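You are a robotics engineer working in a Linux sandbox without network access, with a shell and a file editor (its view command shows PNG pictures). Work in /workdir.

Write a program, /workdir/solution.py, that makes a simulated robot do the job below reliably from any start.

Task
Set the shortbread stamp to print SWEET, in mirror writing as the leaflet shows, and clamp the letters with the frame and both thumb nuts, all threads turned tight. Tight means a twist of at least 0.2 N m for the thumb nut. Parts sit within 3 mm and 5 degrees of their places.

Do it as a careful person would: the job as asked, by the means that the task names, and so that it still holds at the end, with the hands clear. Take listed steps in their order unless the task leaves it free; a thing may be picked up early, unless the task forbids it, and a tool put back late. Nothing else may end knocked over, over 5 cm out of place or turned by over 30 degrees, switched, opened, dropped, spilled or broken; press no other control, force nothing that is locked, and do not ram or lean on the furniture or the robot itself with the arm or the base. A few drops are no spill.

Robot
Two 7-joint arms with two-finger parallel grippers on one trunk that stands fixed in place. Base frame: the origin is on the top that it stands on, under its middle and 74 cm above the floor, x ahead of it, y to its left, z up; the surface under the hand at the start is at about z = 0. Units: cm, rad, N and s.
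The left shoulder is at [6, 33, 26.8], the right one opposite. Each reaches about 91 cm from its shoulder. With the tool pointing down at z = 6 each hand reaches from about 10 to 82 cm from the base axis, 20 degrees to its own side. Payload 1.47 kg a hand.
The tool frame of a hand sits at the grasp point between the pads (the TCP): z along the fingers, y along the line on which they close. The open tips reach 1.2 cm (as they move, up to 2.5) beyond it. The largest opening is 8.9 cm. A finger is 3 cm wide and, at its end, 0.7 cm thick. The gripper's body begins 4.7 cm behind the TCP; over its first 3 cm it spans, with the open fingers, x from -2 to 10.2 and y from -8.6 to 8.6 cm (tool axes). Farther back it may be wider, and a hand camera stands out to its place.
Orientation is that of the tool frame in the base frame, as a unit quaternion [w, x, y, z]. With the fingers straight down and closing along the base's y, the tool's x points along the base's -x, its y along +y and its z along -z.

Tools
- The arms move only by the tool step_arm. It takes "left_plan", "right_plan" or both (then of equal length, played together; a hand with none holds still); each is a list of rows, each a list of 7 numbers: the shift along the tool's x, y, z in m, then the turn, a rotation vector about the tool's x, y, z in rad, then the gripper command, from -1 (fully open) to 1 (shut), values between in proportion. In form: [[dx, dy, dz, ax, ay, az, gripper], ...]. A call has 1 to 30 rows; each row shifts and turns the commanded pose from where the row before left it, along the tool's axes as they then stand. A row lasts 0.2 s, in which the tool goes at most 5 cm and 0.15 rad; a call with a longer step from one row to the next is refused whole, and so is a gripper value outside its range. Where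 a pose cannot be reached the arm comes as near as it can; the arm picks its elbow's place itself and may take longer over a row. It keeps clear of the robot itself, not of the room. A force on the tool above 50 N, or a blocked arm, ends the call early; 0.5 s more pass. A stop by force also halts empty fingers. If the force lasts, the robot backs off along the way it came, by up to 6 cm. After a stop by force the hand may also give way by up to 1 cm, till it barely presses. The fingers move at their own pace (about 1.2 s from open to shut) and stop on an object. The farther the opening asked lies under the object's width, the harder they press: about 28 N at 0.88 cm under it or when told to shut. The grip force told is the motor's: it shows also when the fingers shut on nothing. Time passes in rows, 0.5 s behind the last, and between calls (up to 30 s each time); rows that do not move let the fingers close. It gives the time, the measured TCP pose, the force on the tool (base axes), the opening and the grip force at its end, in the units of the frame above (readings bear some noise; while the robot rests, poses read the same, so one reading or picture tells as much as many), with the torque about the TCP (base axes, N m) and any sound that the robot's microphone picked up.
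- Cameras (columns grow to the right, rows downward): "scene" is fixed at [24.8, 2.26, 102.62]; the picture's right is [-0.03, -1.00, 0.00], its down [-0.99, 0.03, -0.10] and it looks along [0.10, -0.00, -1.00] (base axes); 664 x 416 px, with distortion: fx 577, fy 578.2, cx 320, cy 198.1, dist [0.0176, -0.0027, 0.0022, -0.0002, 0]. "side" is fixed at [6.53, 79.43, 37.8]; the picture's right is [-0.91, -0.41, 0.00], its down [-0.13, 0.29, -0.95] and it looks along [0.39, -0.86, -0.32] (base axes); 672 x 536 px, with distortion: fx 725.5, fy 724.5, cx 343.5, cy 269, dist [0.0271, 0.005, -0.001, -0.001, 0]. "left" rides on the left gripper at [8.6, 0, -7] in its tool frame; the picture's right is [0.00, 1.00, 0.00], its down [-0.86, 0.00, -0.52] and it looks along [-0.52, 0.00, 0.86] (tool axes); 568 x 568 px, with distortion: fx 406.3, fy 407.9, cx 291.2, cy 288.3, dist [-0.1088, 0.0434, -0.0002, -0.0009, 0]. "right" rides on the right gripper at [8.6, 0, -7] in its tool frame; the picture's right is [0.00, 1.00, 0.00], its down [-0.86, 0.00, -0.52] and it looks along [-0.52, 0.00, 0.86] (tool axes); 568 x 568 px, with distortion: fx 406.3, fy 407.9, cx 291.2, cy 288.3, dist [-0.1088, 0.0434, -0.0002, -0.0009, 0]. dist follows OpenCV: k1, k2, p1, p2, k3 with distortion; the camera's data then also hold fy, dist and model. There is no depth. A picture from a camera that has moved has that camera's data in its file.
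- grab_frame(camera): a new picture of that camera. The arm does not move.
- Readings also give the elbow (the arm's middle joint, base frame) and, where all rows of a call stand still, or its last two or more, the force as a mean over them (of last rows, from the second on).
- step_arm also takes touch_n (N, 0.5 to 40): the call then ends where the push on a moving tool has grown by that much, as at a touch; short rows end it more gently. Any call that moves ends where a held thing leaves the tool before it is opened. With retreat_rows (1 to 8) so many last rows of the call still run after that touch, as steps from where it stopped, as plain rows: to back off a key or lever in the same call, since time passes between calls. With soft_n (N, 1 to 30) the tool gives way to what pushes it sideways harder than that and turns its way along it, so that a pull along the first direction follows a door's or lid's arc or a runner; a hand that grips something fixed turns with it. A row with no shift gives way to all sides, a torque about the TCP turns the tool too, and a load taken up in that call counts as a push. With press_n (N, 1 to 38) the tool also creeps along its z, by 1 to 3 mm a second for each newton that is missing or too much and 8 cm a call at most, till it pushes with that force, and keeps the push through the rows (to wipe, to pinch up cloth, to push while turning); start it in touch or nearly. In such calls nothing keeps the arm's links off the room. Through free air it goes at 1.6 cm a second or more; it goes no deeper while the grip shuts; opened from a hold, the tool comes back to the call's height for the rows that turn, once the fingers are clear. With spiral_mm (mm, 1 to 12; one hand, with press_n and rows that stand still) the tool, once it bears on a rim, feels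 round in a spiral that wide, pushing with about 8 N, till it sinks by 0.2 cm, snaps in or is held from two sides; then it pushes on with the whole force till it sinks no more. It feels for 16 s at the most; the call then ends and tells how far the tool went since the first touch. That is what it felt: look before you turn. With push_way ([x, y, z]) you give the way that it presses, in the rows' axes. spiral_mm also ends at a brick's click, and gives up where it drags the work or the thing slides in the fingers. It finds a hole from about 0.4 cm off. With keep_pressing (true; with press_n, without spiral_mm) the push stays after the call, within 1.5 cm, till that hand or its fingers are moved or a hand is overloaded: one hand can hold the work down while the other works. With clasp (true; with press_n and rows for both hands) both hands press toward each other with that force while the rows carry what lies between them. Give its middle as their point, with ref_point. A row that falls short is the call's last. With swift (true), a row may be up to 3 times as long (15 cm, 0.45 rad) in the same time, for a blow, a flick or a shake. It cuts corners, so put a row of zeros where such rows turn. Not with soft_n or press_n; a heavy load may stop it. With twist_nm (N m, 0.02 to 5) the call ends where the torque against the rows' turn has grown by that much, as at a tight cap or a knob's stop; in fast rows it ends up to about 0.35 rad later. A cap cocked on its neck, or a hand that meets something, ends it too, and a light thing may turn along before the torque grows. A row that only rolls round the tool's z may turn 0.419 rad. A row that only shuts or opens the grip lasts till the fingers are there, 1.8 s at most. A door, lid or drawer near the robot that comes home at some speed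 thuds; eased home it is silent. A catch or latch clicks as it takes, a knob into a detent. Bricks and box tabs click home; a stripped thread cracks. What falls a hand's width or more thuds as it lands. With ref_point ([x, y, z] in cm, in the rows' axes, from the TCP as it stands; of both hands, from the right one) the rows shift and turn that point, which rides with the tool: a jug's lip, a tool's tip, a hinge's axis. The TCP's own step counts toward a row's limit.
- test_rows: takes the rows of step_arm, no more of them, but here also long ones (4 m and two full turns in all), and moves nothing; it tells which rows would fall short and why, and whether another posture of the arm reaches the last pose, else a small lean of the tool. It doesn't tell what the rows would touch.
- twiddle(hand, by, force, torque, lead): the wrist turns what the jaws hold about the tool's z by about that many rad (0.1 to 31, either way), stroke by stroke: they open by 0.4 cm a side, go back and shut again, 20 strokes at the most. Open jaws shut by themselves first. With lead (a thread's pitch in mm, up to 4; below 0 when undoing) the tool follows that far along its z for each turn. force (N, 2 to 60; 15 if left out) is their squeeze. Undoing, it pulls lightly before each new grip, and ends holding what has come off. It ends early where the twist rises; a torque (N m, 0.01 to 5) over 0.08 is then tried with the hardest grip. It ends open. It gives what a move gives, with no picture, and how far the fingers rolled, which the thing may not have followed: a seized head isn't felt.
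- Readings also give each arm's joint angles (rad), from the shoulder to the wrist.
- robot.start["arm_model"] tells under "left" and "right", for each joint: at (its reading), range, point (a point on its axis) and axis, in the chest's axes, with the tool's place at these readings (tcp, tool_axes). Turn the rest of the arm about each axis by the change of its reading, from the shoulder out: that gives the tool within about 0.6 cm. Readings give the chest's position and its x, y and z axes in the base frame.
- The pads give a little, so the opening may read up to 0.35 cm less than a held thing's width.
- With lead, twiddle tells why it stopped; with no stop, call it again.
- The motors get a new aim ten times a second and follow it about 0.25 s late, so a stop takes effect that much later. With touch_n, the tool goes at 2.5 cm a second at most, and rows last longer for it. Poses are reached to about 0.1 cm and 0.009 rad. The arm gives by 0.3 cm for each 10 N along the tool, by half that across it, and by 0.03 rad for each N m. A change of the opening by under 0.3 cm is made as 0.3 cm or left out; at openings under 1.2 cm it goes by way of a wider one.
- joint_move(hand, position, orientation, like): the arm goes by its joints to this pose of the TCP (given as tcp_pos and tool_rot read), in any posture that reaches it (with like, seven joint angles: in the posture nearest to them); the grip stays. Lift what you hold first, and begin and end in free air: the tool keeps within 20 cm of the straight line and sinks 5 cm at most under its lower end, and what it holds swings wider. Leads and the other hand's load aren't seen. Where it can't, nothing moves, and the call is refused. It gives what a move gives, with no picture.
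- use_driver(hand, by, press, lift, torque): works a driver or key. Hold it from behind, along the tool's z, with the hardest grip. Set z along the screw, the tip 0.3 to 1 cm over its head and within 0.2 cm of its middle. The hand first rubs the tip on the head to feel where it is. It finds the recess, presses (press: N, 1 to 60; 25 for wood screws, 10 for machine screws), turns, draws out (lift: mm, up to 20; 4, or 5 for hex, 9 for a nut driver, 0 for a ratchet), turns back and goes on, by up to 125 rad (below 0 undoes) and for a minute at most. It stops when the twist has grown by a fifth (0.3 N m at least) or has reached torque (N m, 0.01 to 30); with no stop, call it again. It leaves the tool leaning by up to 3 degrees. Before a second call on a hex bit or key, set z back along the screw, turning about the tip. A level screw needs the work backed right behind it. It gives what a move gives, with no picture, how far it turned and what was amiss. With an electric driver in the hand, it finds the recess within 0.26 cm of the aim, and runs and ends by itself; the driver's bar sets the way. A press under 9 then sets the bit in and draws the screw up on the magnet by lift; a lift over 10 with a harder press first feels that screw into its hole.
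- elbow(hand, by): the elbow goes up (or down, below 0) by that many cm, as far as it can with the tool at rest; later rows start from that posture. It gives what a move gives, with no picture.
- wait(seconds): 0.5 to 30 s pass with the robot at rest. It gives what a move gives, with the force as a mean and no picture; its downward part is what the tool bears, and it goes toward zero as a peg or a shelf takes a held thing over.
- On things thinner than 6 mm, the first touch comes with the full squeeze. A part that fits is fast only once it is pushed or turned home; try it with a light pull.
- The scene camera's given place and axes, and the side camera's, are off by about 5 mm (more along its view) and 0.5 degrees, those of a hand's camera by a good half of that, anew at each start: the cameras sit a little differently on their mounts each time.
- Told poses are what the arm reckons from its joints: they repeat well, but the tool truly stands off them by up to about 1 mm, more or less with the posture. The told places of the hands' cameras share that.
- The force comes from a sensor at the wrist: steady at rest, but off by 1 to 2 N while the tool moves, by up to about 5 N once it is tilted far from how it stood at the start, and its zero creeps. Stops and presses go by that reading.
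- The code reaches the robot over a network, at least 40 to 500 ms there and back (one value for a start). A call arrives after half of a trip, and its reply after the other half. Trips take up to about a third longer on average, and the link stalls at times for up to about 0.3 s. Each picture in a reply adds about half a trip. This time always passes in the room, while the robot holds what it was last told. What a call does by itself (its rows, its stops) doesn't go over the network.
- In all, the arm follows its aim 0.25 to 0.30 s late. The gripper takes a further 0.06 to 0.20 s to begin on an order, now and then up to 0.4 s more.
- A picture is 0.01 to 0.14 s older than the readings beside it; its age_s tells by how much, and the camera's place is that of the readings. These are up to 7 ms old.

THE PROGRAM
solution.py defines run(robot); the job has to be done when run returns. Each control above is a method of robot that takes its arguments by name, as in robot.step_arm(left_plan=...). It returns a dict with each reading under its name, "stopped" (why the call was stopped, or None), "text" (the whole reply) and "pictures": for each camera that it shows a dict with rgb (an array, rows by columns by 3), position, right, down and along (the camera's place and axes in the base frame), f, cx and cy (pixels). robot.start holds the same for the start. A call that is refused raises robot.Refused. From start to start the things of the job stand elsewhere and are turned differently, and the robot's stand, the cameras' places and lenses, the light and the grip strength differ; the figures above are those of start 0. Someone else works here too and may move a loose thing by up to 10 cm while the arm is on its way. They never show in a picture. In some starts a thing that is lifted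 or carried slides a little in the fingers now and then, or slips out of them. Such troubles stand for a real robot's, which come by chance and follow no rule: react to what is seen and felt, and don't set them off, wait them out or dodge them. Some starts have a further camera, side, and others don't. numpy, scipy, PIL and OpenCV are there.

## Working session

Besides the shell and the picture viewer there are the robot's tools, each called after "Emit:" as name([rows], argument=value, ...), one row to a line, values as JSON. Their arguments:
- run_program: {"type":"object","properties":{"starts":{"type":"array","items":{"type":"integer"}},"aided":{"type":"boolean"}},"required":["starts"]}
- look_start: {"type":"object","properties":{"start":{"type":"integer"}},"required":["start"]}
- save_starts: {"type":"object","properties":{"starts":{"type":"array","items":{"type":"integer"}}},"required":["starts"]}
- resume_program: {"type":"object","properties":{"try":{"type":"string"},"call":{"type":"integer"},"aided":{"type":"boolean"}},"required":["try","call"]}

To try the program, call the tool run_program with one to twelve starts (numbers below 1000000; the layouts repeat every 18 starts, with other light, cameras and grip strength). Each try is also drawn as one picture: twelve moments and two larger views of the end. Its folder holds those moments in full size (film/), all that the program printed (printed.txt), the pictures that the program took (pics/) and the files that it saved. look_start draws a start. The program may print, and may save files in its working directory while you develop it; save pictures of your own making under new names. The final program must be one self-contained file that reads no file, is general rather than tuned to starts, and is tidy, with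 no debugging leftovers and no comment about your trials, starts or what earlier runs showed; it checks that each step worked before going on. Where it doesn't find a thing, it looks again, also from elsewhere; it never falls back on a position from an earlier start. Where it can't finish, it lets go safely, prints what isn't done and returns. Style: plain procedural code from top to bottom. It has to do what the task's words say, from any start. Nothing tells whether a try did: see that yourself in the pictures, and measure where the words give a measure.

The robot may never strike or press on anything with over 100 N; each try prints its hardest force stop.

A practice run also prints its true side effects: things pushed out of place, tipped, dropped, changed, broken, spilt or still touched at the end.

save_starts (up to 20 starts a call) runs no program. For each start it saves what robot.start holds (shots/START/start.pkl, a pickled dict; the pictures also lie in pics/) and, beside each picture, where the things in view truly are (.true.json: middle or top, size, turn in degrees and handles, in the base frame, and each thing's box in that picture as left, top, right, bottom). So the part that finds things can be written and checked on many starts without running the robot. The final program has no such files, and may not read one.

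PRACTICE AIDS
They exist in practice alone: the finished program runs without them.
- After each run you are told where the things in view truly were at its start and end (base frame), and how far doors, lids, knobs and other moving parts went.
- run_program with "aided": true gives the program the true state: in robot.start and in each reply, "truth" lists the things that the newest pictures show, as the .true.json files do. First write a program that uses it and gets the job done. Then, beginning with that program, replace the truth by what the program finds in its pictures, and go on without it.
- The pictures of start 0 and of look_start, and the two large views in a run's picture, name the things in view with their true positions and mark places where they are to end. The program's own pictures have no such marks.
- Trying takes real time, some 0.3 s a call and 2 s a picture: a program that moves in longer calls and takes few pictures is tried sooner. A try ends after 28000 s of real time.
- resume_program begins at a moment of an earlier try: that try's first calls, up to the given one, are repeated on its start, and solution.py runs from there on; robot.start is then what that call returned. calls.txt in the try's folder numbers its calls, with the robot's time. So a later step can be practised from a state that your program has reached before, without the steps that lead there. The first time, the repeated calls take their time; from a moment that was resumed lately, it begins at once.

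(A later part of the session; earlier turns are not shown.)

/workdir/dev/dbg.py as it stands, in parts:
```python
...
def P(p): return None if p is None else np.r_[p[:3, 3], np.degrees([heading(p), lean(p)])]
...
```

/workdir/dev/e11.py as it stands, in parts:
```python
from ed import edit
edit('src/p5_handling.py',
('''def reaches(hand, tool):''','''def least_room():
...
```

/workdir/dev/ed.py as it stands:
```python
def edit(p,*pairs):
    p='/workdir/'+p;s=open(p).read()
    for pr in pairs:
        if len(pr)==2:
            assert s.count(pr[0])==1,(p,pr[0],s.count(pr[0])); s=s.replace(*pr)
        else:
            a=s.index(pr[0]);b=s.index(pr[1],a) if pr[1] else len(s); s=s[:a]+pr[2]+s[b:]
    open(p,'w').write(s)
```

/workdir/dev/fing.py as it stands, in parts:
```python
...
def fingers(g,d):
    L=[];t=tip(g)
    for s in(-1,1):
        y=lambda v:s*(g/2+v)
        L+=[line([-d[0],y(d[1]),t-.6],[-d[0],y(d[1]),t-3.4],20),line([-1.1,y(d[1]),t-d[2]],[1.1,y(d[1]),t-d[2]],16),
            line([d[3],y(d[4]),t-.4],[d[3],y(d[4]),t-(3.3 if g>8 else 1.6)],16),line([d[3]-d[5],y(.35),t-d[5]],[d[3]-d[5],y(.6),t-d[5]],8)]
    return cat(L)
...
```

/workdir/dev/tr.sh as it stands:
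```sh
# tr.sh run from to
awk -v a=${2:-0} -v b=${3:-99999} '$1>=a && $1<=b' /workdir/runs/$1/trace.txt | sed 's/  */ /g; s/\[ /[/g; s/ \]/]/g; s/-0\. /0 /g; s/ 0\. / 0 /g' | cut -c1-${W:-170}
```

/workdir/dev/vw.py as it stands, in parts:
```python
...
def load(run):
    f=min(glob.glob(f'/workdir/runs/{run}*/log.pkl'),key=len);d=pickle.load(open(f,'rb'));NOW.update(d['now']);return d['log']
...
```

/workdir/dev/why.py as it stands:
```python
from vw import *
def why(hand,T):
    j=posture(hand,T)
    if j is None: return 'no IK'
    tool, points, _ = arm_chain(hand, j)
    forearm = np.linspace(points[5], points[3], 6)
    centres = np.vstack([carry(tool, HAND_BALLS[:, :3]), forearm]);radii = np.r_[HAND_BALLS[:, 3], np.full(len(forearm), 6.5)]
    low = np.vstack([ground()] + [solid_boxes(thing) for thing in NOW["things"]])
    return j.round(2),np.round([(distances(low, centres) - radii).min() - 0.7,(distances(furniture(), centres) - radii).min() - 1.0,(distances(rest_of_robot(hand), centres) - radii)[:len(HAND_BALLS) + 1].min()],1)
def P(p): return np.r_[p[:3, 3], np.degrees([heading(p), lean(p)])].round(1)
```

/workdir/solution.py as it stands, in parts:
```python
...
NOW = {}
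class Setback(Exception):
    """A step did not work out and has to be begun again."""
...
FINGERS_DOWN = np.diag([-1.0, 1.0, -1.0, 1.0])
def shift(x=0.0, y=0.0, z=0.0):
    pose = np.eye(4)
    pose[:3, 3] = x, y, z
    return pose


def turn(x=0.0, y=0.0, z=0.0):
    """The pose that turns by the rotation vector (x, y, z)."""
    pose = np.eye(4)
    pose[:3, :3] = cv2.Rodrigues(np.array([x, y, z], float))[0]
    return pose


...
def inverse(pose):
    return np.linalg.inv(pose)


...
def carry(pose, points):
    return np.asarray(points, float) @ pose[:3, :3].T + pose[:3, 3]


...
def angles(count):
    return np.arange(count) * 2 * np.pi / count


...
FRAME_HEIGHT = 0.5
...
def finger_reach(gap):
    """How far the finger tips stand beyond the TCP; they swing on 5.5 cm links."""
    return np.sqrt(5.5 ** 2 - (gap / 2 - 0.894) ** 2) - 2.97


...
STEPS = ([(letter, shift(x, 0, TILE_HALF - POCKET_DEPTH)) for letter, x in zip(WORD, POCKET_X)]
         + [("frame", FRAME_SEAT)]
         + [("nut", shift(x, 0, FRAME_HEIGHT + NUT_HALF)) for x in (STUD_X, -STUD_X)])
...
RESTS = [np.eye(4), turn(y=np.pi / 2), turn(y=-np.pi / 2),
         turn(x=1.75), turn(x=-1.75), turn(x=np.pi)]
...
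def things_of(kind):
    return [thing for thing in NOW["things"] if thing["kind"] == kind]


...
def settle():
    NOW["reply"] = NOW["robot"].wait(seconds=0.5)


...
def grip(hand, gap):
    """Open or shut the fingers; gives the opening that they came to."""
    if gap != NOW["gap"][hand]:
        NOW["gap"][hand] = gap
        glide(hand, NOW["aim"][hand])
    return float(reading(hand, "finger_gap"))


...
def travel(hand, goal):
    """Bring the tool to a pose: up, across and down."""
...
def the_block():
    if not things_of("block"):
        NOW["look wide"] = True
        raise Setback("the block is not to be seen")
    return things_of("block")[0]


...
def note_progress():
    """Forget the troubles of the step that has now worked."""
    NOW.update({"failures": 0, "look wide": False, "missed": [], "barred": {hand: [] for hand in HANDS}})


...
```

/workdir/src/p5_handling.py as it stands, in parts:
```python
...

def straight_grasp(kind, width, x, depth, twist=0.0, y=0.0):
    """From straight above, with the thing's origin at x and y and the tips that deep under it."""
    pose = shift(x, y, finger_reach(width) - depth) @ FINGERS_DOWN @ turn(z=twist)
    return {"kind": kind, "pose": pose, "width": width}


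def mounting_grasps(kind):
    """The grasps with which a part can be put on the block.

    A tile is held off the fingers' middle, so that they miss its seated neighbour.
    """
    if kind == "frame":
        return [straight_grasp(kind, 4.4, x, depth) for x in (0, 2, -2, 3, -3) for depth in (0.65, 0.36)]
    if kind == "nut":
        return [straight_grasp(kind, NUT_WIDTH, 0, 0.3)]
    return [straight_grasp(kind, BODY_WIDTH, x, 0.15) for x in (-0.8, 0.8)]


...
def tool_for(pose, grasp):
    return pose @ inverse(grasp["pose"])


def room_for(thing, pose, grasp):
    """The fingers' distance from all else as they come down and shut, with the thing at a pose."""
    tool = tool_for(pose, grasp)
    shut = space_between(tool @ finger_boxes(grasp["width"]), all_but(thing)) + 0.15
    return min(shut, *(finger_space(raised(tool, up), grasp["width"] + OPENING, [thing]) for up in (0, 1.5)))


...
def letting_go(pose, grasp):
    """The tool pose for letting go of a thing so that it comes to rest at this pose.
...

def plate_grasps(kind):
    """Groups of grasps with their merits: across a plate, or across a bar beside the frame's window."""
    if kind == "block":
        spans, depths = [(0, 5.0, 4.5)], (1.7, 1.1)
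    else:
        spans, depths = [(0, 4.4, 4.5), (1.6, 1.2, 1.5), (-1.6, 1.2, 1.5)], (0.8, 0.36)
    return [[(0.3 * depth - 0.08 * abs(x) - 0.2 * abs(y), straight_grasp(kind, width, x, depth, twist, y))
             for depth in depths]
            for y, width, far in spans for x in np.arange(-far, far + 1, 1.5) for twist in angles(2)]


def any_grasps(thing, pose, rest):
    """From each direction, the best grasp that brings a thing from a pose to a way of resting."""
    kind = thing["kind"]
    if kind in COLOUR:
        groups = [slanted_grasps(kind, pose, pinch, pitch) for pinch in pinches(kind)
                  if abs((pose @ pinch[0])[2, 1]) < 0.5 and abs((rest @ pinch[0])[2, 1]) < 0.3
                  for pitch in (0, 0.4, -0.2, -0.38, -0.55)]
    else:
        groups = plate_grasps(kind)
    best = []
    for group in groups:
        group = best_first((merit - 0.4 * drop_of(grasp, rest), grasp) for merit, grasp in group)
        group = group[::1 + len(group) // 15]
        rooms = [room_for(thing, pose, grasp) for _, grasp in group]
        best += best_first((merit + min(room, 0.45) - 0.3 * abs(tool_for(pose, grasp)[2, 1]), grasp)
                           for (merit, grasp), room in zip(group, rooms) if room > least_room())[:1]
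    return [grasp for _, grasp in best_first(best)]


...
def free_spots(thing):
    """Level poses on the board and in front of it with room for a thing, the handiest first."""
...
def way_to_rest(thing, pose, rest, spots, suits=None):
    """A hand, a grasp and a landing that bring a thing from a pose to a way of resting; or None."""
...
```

View /workdir/dev/m1.png

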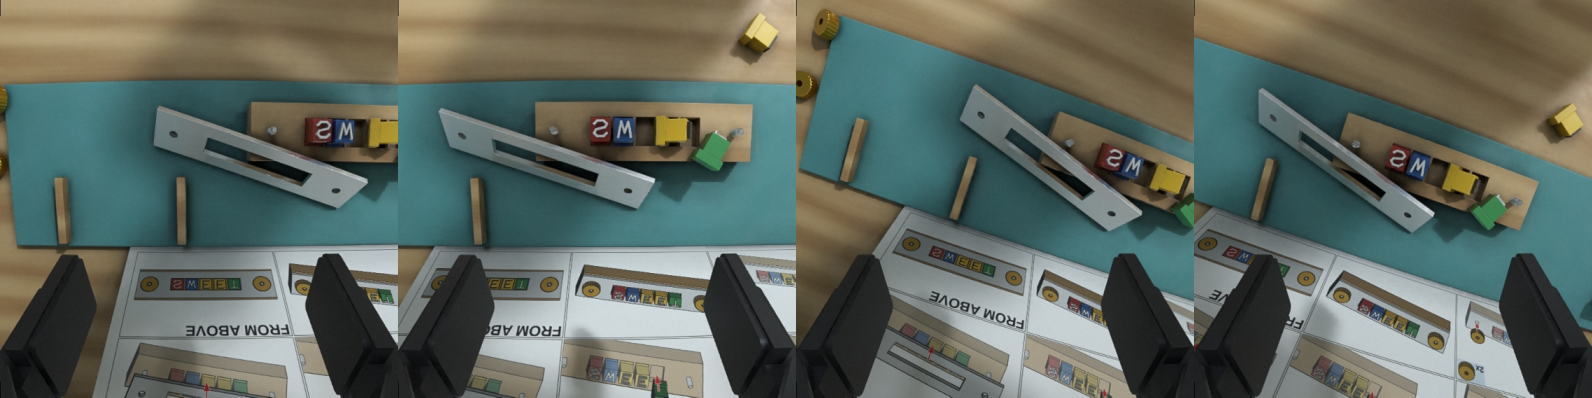

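```bash
cd /workdir/dev && cat > e12.py <<'E'
from ed import edit
edit('src/p5_handling.py',
('def straight_grasp(','def mounting_grasps','''def straight_grasp(kind, width, x, depth):
    """From straight above, with the thing's origin at x and the tips that deep under it."""
    return {"kind": kind, "pose": shift(x, 0, finger_reach(width) - depth) @ FINGERS_DOWN, "width": width}


'''),
('''    tool = tool_for(pose, grasp)
    pitch = np.arctan2(''','''    tool = tool_for(pose, grasp)
    if grasp["kind"] == "frame":
        tool = tool @ turn(x=np.clip(np.arctan2(tool[2, 1], -tool[2, 2]), -0.9, 0.9))
    pitch = np.arctan2('''),
('def plate_grasps(kind):','def any_grasps(','''def plate_grasps(kind, pose):
    """Groups of grasps with their merits: across a plate, or across a bar beside the frame's window.

    The upper bar of a leaning frame can also be pinched askew, by a more upright hand.
    """
    # Each span is the middle and the width of what is pinched, how far along, and the skew.
    spans, depths = [(0, 5.0, 4.5, 0)], (1.7, 1.1)
    if kind == "frame":
        spans, depths = [(0, 4.4, 4.5, 0), (1.6, 1.2, 3, 0), (-1.6, 1.2, 3, 0)], (0.8, 0.36)
        slope = np.arctan2(pose[2, 1], pose[2, 2])
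        spans += [(np.copysign(1.6, slope), 1.2, 3, skew) for skew in (slope / 2, slope) if abs(skew) > 0.2]
    groups = []
    for (y, across, far, skew), yaw in itertools.product(spans, angles(2)):
        # The section's lower top corner, seen from its middle along the fingers.
        _, half, corner = carry(turn(x=-abs(skew)), (0, across / 2, FRAME_HEIGHT / 2))
        for x in np.arange(-far, far + 1, 1.5):
            top = shift(x, y, -FRAME_HEIGHT / 2) @ turn(x=-skew) @ shift(z=corner) @ turn(z=yaw)
            merit = -0.08 * abs(x) - 0.2 * abs(y) - 0.4 * abs(skew)
            grasps = [straight_grasp(kind, 2 * half, 0, depth) for depth in depths]
            groups.append([(merit + 0.3 * depth, dict(grasp, pose=grasp["pose"] @ inverse(top)))
                           for depth, grasp in zip(depths, grasps)])
    return groups


'''),
('groups = plate_grasps(kind)','groups = plate_grasps(kind, pose)'))
E
python e12.py; cat > t43.py <<'E'
from why import *
for run,i,k in (('023_start729',79,'frame'),('023_start732',97,'frame'),('023_start723',105,'frame'),('023_start723',133,'frame'),('024_start729',7,'frame'),('023_start720',99,'frame'),('023_start727',105,'frame'),('023_start724',127,'frame')):
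    L=load(run);l=L[i];NOW['reply']=l['reply'];NOW['things']=[dict(t) for t in l['things']];note_progress();NOW['failures']=1;NOW['held']=l['held']
    t=things_of(k)[0];t0=time.time()
    w=way_to_rest(t,t['pose'],RESTS[0],free_spots(t))
    print(run,P(t['pose']),w and (w[0],round(w[1]['width'],2),P(tool_for(t['pose'],w[1])),P(w[2]),P(letting_go(w[2],w[1]))),round(time.time()-t0,1))
E
python t43.py
cat > chaos2.py <<'E'


# ---- development only: lean the frame on the block
RNG = np.random.default_rng()
DROPS = []
STEPS[:] = [STEPS[0], STEPS[5]]
_insert = insert
def insert(hand, seat):
    held = NOW["held"][hand]
    if held["kind"] == "frame" and len(DROPS) < 3:
        DROPS.append(1); b = the_block()["pose"]
        far = np.sign(b[0, 1]) * (1 if RNG.random() < 0.8 else -1); a = RNG.uniform(0, 0.4) * (RNG.random() < 0.6)
        x = RNG.uniform(7, 10) if a else RNG.uniform(0, 8)
        pose = b @ shift(x, far * RNG.uniform(2.8, 3.6), 2.7) @ turn(z=-far * a)
        travel(hand, tool_for(pose, held))
        NOW["held"][hand] = None
        grip(hand, held["width"] + 1.0); settle(); note_progress()
        raise Setback("dev drop frame")
    return _insert(hand, seat)
T_MAX = 1700
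E
echo 'cd /workdir; cat src/p*.py dev/dbg.py dev/chaos2.py > solution.py; python -m py_compile solution.py' > mkc2.sh; sh mkc2.sh
```

```text
023_start729 [  39.8    6.1    2.6 -112.6   49. ] ('left', np.float64(1.3), array([ 38.3,   3.5,   5.6,  67.4, 155.5]), array([28.3,  9. ,  0.5, 90. ,  0. ]), array([ 29.9,  12. ,   3.9, -90. , 180. ])) 1.7
023_start732 [ 43.3   4.5   2.8 -98.3  49.1] None 1.9
023_start723 [ 44.6  -3.1   2.4 -90.7  37.1] ('right', np.float64(1.3), array([ 43.9,  -3.1,   5.3,  89.3, 161.5]), array([31.5,  5.2,  0.5, 89.3,  0. ]), array([ 33.1,   5.2,   3.7, -90.7, 180. ])) 2.1
023_start723 [ 44.4  -0.9   2.5 -91.2  38.7] ('right', np.float64(1.3), array([ 43.6,  -3.9,   5.4,  88.8, 160.7]), array([31.5,  7.2,  0.5, 89.3,  0. ]), array([ 33.2,  10.2,   3.7, -90.7, 180. ])) 2.0
024_start729 [  40.     6.2    2.6 -108.5   49.2] ('left', np.float64(1.3), array([ 38.7,   3.4,   5.6,  71.5, 155.4]), array([28.3,  9. ,  0.5, 90. ,  0. ]), array([ 29.9,  12. ,   4. , -90. , 180. ])) 2.0
023_start720 [ 36.8  -5.5   1.  -90.7  15.1] None 1.4
023_start727 [ 35.4   8.7   0.9 -90.7  11.7] None 1.6
023_start724 [ 39.1  16.    2.8 -90.4  49.8] ('left', np.float64(1.2), array([ 38.5,  16. ,   5.4,  89.6, 130.2]), array([33.6, 15.3,  0.5, 89.7,  0. ]), array([ 32. ,  15.3,   2.7, -90.3, 180. ])) 2.3
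```

Emit:
run_program(starts=[738,740,742,744,747,749,752,754], aided=true)

```text
start 738: the program ran to its end; ended at 1703 s after 584 calls; force stops 0; side effects: stamp frame is still touched; picture: runs/025_start738/film.png
truly, at the start (base frame, cm): stamp block middle [47.1, -1.6, 2.8], turned -97.0 degrees; red letter tile middle [32.5, 11.2, 1.4], turned -153.0 degrees; blue letter tile middle [45.6, 14.6, 2.2], turned -26.0 degrees; yellow letter tile middle [42.7, 34.6, 1.4], turned 113.0 degrees; yellow letter tile middle [38.6, 22.3, 2.2], turned -153.0 degrees; green letter tile middle [35.1, 11.6, 0.8], turned -12.0 degrees; letter frame middle [50.0, -22.4, 2.3], turned -90.0 degrees; thumb nut middle [42.0, -22.8, 1.4], turned 29.0 degrees; thumb nut middle [35.9, -30.9, 0.6], turned -123.0 degrees; orange letter tile middle [41.2, 28.1, 2.2], turned -90.0 degrees; purple letter tile middle [49.7, 22.6, 2.2], turned 0.0 degrees; teal work board middle [45.7, -0.9, 1.0], turned -90.0 degrees; stamp leaflet middle [63.4, -0.9, 13.3], turned -90.0 degrees
truly, at the end (base frame, cm): stamp block middle [47.1, -2.4, 2.8], turned -106.0 degrees; red letter tile middle [46.1, -6.2, 4.1], turned 75.0 degrees; blue letter tile middle [45.6, 14.6, 2.2], turned -26.0 degrees; yellow letter tile middle [42.7, 34.6, 1.4], turned 113.0 degrees; yellow letter tile middle [38.6, 22.3, 2.2], turned -153.0 degrees; green letter tile middle [35.1, 11.6, 0.8], turned -12.0 degrees; letter frame middle [47.0, -2.4, 4.7], turned 73.0 degrees; thumb nut middle [42.0, -22.8, 1.4], turned 29.0 degrees; thumb nut middle [35.9, -30.9, 0.6], turned -123.0 degrees; teal work board middle [45.7, -0.9, 1.0], turned -90.0 degrees; stamp leaflet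 middle [63.4, -0.9, 13.3], turned -90.0 degrees; purple letter tile middle [49.7, 22.6, 2.2], turned 0.0 degrees; orange letter tile middle [41.2, 28.1, 2.2], turned -90.0 degrees
Looking again: dev drop frame.
Looking again: the frame hid the block.
Looking again: dev drop frame.
Looking again: the fingers cannot get at the frame.
Looking again: dev drop frame.
Looking again: the frame did not find its seat.
Looking again: the frame did not find its seat.
Looking again: the frame is not where it was.
Looking again: the frame did not find its seat.
dev: enough

start 740: the program ran to its end; ended at 1077 s after 425 calls; force stops 0; side effects: none; picture: runs/025_start740/film.png
truly, at the start (base frame, cm): stamp block middle [42.3, 10.0, 2.8], turned -90.0 degrees; red letter tile middle [31.3, 11.3, 1.4], turned 121.0 degrees; blue letter tile middle [35.8, 29.3, 1.4], turned -16.0 degrees; yellow letter tile middle [44.4, 35.5, 2.2], turned 6.0 degrees; yellow letter tile middle [51.0, 37.8, 2.2], turned -110.0 degrees; green letter tile middle [46.0, 48.2, 1.4], turned -89.0 degrees; letter frame middle [49.5, -11.5, 2.3], turned -90.0 degrees; thumb nut middle [41.8, -4.5, 1.4], turned -115.0 degrees; thumb nut middle [38.4, -24.2, 1.0], turned 22.0 degrees; stamp leaflet middle [62.9, 10.0, 13.3], turned -90.0 degrees; teal work board middle [45.3, 10.0, 1.0], turned -90.0 degrees; orange letter tile middle [40.8, 39.0, 2.2], turned -90.0 degrees; purple letter tile middle [49.3, 33.5, 2.2], turned 0.0 degrees
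truly, at the end (base frame, cm): stamp block middle [40.4, 13.7, 2.8], turned -93.0 degrees; red letter tile middle [40.3, 9.7, 3.8], turned 87.0 degrees; blue letter tile middle [35.8, 29.3, 1.4], turned -16.0 degrees; yellow letter tile middle [44.4, 35.5, 2.2], turned 6.0 degrees; yellow letter tile middle [51.0, 37.8, 2.2], turned -110.0 degrees; green letter tile middle [46.0, 48.2, 1.4], turned -89.0 degrees; letter frame middle [40.4, 13.7, 3.5], turned 87.0 degrees; thumb nut middle [41.8, -4.5, 1.4], turned -115.0 degrees; thumb nut middle [38.4, -24.2, 1.0], turned 22.0 degrees; orange letter tile middle [40.8, 39.0, 2.2], turned -90.0 degrees; purple letter tile middle [49.3, 33.5, 2.2], turned 0.0 degrees
Looking again: dev drop frame.
Looking again: the frame hid the block.
Looking again: dev drop frame.
Looking again: the fingers cannot get at the frame.
Looking again: the frame hid the block.
Looking again: the frame is not where it was.
Looking again: dev drop frame.
The stamp is set to print SWEET; the frame is on and both nuts are tight.

start 742: the program ran to its end; ended at 1006 s after 357 calls; force stops 0; side effects: none; picture: runs/025_start742/film.png
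truly, at the start (base frame, cm): stamp block middle [42.5, 19.5, 2.8], turned -90.0 degrees; red letter tile middle [32.0, 35.9, 1.4], turned -100.0 degrees; blue letter tile middle [45.1, 47.9, 2.2], turned -54.0 degrees; yellow letter tile middle [33.7, 31.5, 1.4], turned -81.0 degrees; yellow letter tile middle [35.7, 24.6, 1.4], turned 99.0 degrees; green letter tile middle [48.2, 34.0, 2.2], turned -23.0 degrees; letter frame middle [49.6, -2.1, 2.3], turned -90.0 degrees; thumb nut middle [40.4, -11.8, 1.4], turned 159.0 degrees; thumb nut middle [48.6, 10.8, 1.4], turned -142.0 degrees; orange letter tile middle [41.1, 48.5, 2.2], turned -90.0 degrees; purple letter tile middle [49.6, 42.9, 2.2], turned 0.0 degrees; stamp leaflet middle [63.1, 19.4, 13.3], turned -90.0 degrees; teal work board middle [45.5, 19.4, 1.0], turned -90.0 degrees
truly, at the end (base frame, cm): stamp block middle [42.5, 19.4, 2.8], turned -90.0 degrees; red letter tile middle [42.5, 15.5, 3.8], turned -91.0 degrees; blue letter tile middle [45.1, 47.9, 2.2], turned -54.0 degrees; yellow letter tile middle [33.7, 31.5, 1.4], turned -81.0 degrees; yellow letter tile middle [35.7, 24.6, 1.4], turned 99.0 degrees; green letter tile middle [48.2, 34.0, 2.2], turned -23.0 degrees; letter frame middle [42.5, 19.5, 3.5], turned 90.0 degrees; thumb nut middle [40.4, -11.8, 1.4], turned 159.0 degrees; thumb nut middle [48.6, 10.8, 1.4], turned -142.0 degrees; orange letter tile middle [41.1, 48.5, 2.2], turned -90.0 degrees; purple letter tile middle [49.6, 42.9, 2.2], turned 0.0 degrees
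Looking again: dev drop frame.
Looking again: dev drop frame.
Looking again: the frame hid the block.
Looking again: dev drop frame.
Looking again: the frame hid the block.
The stamp is set to print SWEET; the frame is on and both nuts are tight.

start 744: the program ran to its end; ended at 982 s after 405 calls; force stops 0; side effects: none; picture: runs/025_start744/film.png
truly, at the start (base frame, cm): stamp block middle [42.8, 10.2, 2.8], turned -89.0 degrees; red letter tile middle [35.9, 22.9, 1.4], turned 175.0 degrees; blue letter tile middle [31.1, 16.3, 1.4], turned 109.0 degrees; yellow letter tile middle [35.9, 33.8, 1.4], turned -56.0 degrees; yellow letter tile middle [48.6, 52.5, 1.4], turned 129.0 degrees; green letter tile middle [30.3, 23.9, 1.4], turned 40.0 degrees; letter frame middle [50.3, -11.2, 2.3], turned -89.0 degrees; thumb nut middle [49.6, 10.3, 1.4], turned 94.0 degrees; thumb nut middle [38.2, -15.2, 1.4], turned -131.0 degrees; purple letter tile middle [49.5, 33.8, 2.2], turned 1.0 degrees; orange letter tile middle [40.9, 39.2, 2.2], turned -89.0 degrees; stamp leaflet middle [63.4, 10.5, 13.3], turned -89.0 degrees; teal work board middle [45.8, 10.2, 1.0], turned -89.0 degrees
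truly, at the end (base frame, cm): stamp block middle [27.8, -0.1, 2.0], turned -89.0 degrees; red letter tile middle [27.9, -4.0, 3.0], turned -90.0 degrees; blue letter tile middle [31.1, 16.3, 1.4], turned 109.0 degrees; yellow letter tile middle [35.9, 33.8, 1.4], turned -56.0 degrees; yellow letter tile middle [48.6, 52.5, 1.4], turned 129.0 degrees; green letter tile middle [30.3, 23.9, 1.4], turned 40.0 degrees; letter frame middle [27.8, -0.1, 2.7], turned -90.0 degrees; thumb nut middle [49.6, 10.3, 1.4], turned 94.0 degrees; thumb nut middle [38.2, -15.2, 1.4], turned -131.0 degrees; orange letter tile middle [40.9, 39.2, 2.2], turned -89.0 degrees; purple letter tile middle [49.5, 33.8, 2.2], turned 1.0 degrees
Looking again: dev drop frame.
Looking again: the fingers cannot get at the frame.
Looking again: the fingers cannot get at the block.
Looking again: dev drop frame.
Looking again: dev drop frame.
The stamp is set to print SWEET; the frame is on and both nuts are tight.

start 747: the program ran to its end; ended at 1018 s after 374 calls; force stops 0; side effects: none; picture: runs/025_start747/film.png
truly, at the start (base frame, cm): stamp block middle [37.3, 15.0, 2.8], turned -90.0 degrees; red letter tile middle [33.6, 27.7, 2.2], turned 20.0 degrees; blue letter tile middle [35.9, 47.5, 2.2], turned -16.0 degrees; yellow letter tile middle [41.5, 45.7, 2.2], turned 77.0 degrees; yellow letter tile middle [30.1, 17.6, 0.8], turned 2.0 degrees; green letter tile middle [44.3, 16.3, 2.2], turned 85.0 degrees; letter frame middle [44.5, -6.5, 2.3], turned -90.0 degrees; thumb nut middle [39.9, -19.8, 0.6], turned 17.0 degrees; thumb nut middle [33.7, -18.6, 1.1], turned -11.0 degrees; purple letter tile middle [44.3, 38.5, 2.2], turned 0.0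 degrees; orange letter tile middle [35.8, 44.0, 2.2], turned -90.0 degrees; stamp leaflet middle [57.9, 15.0, 13.3], turned -90.0 degrees; teal work board middle [40.3, 15.0, 1.0], turned -90.0 degrees
truly, at the end (base frame, cm): stamp block middle [37.3, 15.0, 2.8], turned -90.0 degrees; red letter tile middle [37.3, 11.1, 3.8], turned 90.0 degrees; blue letter tile middle [35.9, 47.5, 2.2], turned -16.0 degrees; yellow letter tile middle [41.5, 45.7, 2.2], turned 77.0 degrees; yellow letter tile middle [30.1, 17.6, 0.8], turned 2.0 degrees; green letter tile middle [44.3, 16.3, 2.2], turned 85.0 degrees; letter frame middle [37.3, 15.0, 3.5], turned 90.0 degrees; thumb nut middle [39.9, -19.8, 0.6], turned 17.0 degrees; thumb nut middle [33.7, -18.6, 1.1], turned -11.0 degrees; orange letter tile middle [35.8, 44.0, 2.2], turned -90.0 degrees; purple letter tile middle [44.3, 38.5, 2.2], turned 0.0 degrees
Looking again: dev drop frame.
Looking again: the frame hid the block.
Looking again: dev drop frame.
Looking again: the frame hid the block.
Looking again: dev drop frame.
Looking again: the frame hid the block.
The stamp is set to print SWEET; the frame is on and both nuts are tight.

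start 749: the program ran to its end; ended at 925 s after 410 calls; force stops 0; side effects: none; picture: runs/025_start749/film.png
truly, at the start (base frame, cm): stamp block middle [38.3, 8.4, 2.8], turned -1.0 degrees; red letter tile middle [45.3, 23.1, 2.2], turned 58.0 degrees; blue letter tile middle [31.3, 42.1, 1.4], turned 129.0 degrees; yellow letter tile middle [57.9, 38.2, 0.8], turned 61.0 degrees; yellow letter tile middle [34.8, 22.7, 0.8], turned 142.0 degrees; green letter tile middle [30.6, 23.2, 1.4], turned -89.0 degrees; letter frame middle [49.5, -11.5, 2.3], turned -90.0 degrees; thumb nut middle [41.1, -16.4, 1.4], turned 7.0 degrees; thumb nut middle [38.4, -24.9, 0.6], turned 158.0 degrees; purple letter tile middle [49.3, 33.5, 2.2], turned 0.0 degrees; orange letter tile middle [40.8, 39.0, 2.2], turned -90.0 degrees; teal work board middle [45.3, 10.0, 1.0], turned -90.0 degrees; stamp leaflet middle [62.9, 10.0, 13.3], turned -90.0 degrees
truly, at the end (base frame, cm): stamp block middle [40.2, 5.8, 2.8], turned -90.0 degrees; red letter tile middle [40.2, 1.9, 3.8], turned 89.0 degrees; blue letter tile middle [31.3, 42.1, 1.4], turned 129.0 degrees; yellow letter tile middle [57.9, 38.2, 0.8], turned 61.0 degrees; yellow letter tile middle [34.8, 22.7, 0.8], turned 142.0 degrees; green letter tile middle [30.6, 23.2, 1.4], turned -89.0 degrees; letter frame middle [36.3, -0.8, 1.9], turned -90.0 degrees; thumb nut middle [41.1, -16.4, 1.4], turned 7.0 degrees; thumb nut middle [38.4, -24.9, 0.6], turned 158.0 degrees; teal work board middle [45.3, 10.0, 1.0], turned -90.0 degrees; stamp leaflet middle [62.9, 10.0, 13.3], turned -90.0 degrees; purple letter tile middle [49.3, 33.5, 2.2], turned 0.0 degrees; orange letter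 tile middle [40.8, 39.0, 2.2], turned -90.0 degrees
Looking again: dev drop frame.
Looking again: no frame is to be seen.
Looking again: no frame is to be seen.
Looking again: no frame is to be seen.
Looking again: the frame is not where it was.
Looking again: no frame is to be seen.
Looking again: no frame is to be seen.
dev: enough

start 752: the program ran to its end; ended at 1427 s after 566 calls; force stops 0; side effects: none; picture: runs/025_start752/film.png
truly, at the start (base frame, cm): stamp block middle [30.8, 18.4, 2.5], turned -85.0 degrees; red letter tile middle [27.5, 39.1, 1.4], turned -140.0 degrees; blue letter tile middle [41.0, 50.6, 2.2], turned -132.0 degrees; yellow letter tile middle [27.4, 43.8, 1.4], turned -126.0 degrees; yellow letter tile middle [28.7, 41.4, 0.8], turned 174.0 degrees; green letter tile middle [38.7, 24.1, 2.2], turned -126.0 degrees; letter frame middle [44.5, -1.5, 2.3], turned -90.0 degrees; thumb nut middle [37.9, 13.6, 1.4], turned 129.0 degrees; thumb nut middle [39.4, 5.4, 1.4], turned -172.0 degrees; stamp leaflet middle [57.9, 20.0, 13.3], turned -90.0 degrees; teal work board middle [40.3, 20.0, 1.0], turned -90.0 degrees; orange letter tile middle [35.8, 49.0, 2.2], turned -90.0 degrees; purple letter tile middle [44.3, 43.5, 2.2], turned 0.0 degrees
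truly, at the end (base frame, cm): stamp block middle [28.3, 15.9, 2.0], turned -90.0 degrees; red letter tile middle [28.3, 12.0, 3.0], turned -90.0 degrees; blue letter tile middle [41.0, 50.6, 2.2], turned -132.0 degrees; yellow letter tile middle [27.4, 43.8, 1.4], turned -126.0 degrees; yellow letter tile middle [28.7, 41.4, 0.8], turned 174.0 degrees; green letter tile middle [38.7, 24.1, 2.2], turned -126.0 degrees; letter frame middle [28.2, 16.0, 2.7], turned -90.0 degrees; thumb nut middle [37.9, 13.6, 1.4], turned 129.0 degrees; thumb nut middle [39.4, 5.4, 1.4], turned -172.0 degrees; orange letter tile middle [35.8, 49.0, 2.2], turned -90.0 degrees; purple letter tile middle [44.3, 43.5, 2.2], turned 0.0 degrees; teal work board middle [40.3, 20.0, 1.0], turned -90.0 degrees
Looking again: dev drop frame.
Looking again: no frame is to be seen.
Looking again: the frame is not where it was.
Looking again: the frame hid the block.
Looking again: dev drop frame.
Looking again: the frame hid the block.
Looking again: dev drop frame.
Looking again: the frame hid the block.
The stamp is set to print SWEET; the frame is on and both nuts are tight.

start 754: the program ran to its end; ended at 955 s after 388 calls; force stops 0; side effects: none; picture: runs/025_start754/film.png
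truly, at the start (base frame, cm): stamp block middle [42.3, 10.0, 2.8], turned -90.0 degrees; red letter tile middle [31.6, 16.8, 1.4], turned -51.0 degrees; blue letter tile middle [47.7, 14.1, 2.2], turned 169.0 degrees; yellow letter tile middle [35.8, 34.1, 1.4], turned -68.0 degrees; yellow letter tile middle [37.9, 44.4, 1.4], turned -172.0 degrees; green letter tile middle [32.1, 21.6, 1.4], turned -7.0 degrees; letter frame middle [49.5, -11.5, 2.3], turned -90.0 degrees; thumb nut middle [47.6, 0.7, 1.4], turned -97.0 degrees; thumb nut middle [43.3, -11.7, 1.4], turned -88.0 degrees; purple letter tile middle [49.3, 33.5, 2.2], turned 0.0 degrees; orange letter tile middle [40.8, 39.0, 2.2], turned -90.0 degrees; teal work board middle [45.3, 10.0, 1.0], turned -90.0 degrees; stamp leaflet middle [62.9, 10.0, 13.3], turned -90.0 degrees
truly, at the end (base frame, cm): stamp block middle [42.3, 10.0, 2.8], turned -90.0 degrees; red letter tile middle [42.3, 6.1, 3.8], turned 90.0 degrees; blue letter tile middle [47.7, 14.1, 2.2], turned 169.0 degrees; yellow letter tile middle [35.8, 34.1, 1.4], turned -68.0 degrees; yellow letter tile middle [37.9, 44.4, 1.4], turned -172.0 degrees; green letter tile middle [32.1, 21.6, 1.4], turned -7.0 degrees; letter frame middle [42.3, 10.0, 3.5], turned -90.0 degrees; thumb nut middle [47.6, 0.7, 1.4], turned -97.0 degrees; thumb nut middle [43.3, -11.7, 1.4], turned -88.0 degrees; orange letter tile middle [40.8, 39.0, 2.2], turned -90.0 degrees; purple letter tile middle [49.3, 33.5, 2.2], turned 0.0 degrees
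Looking again: dev drop frame.
Looking again: the frame hid the block.
Looking again: the frame is not where it was.
Looking again: dev drop frame.
Looking again: the frame hid the block.
Looking again: dev drop frame.
The stamp is set to print SWEET; the frame is on and both nuts are tight.
```

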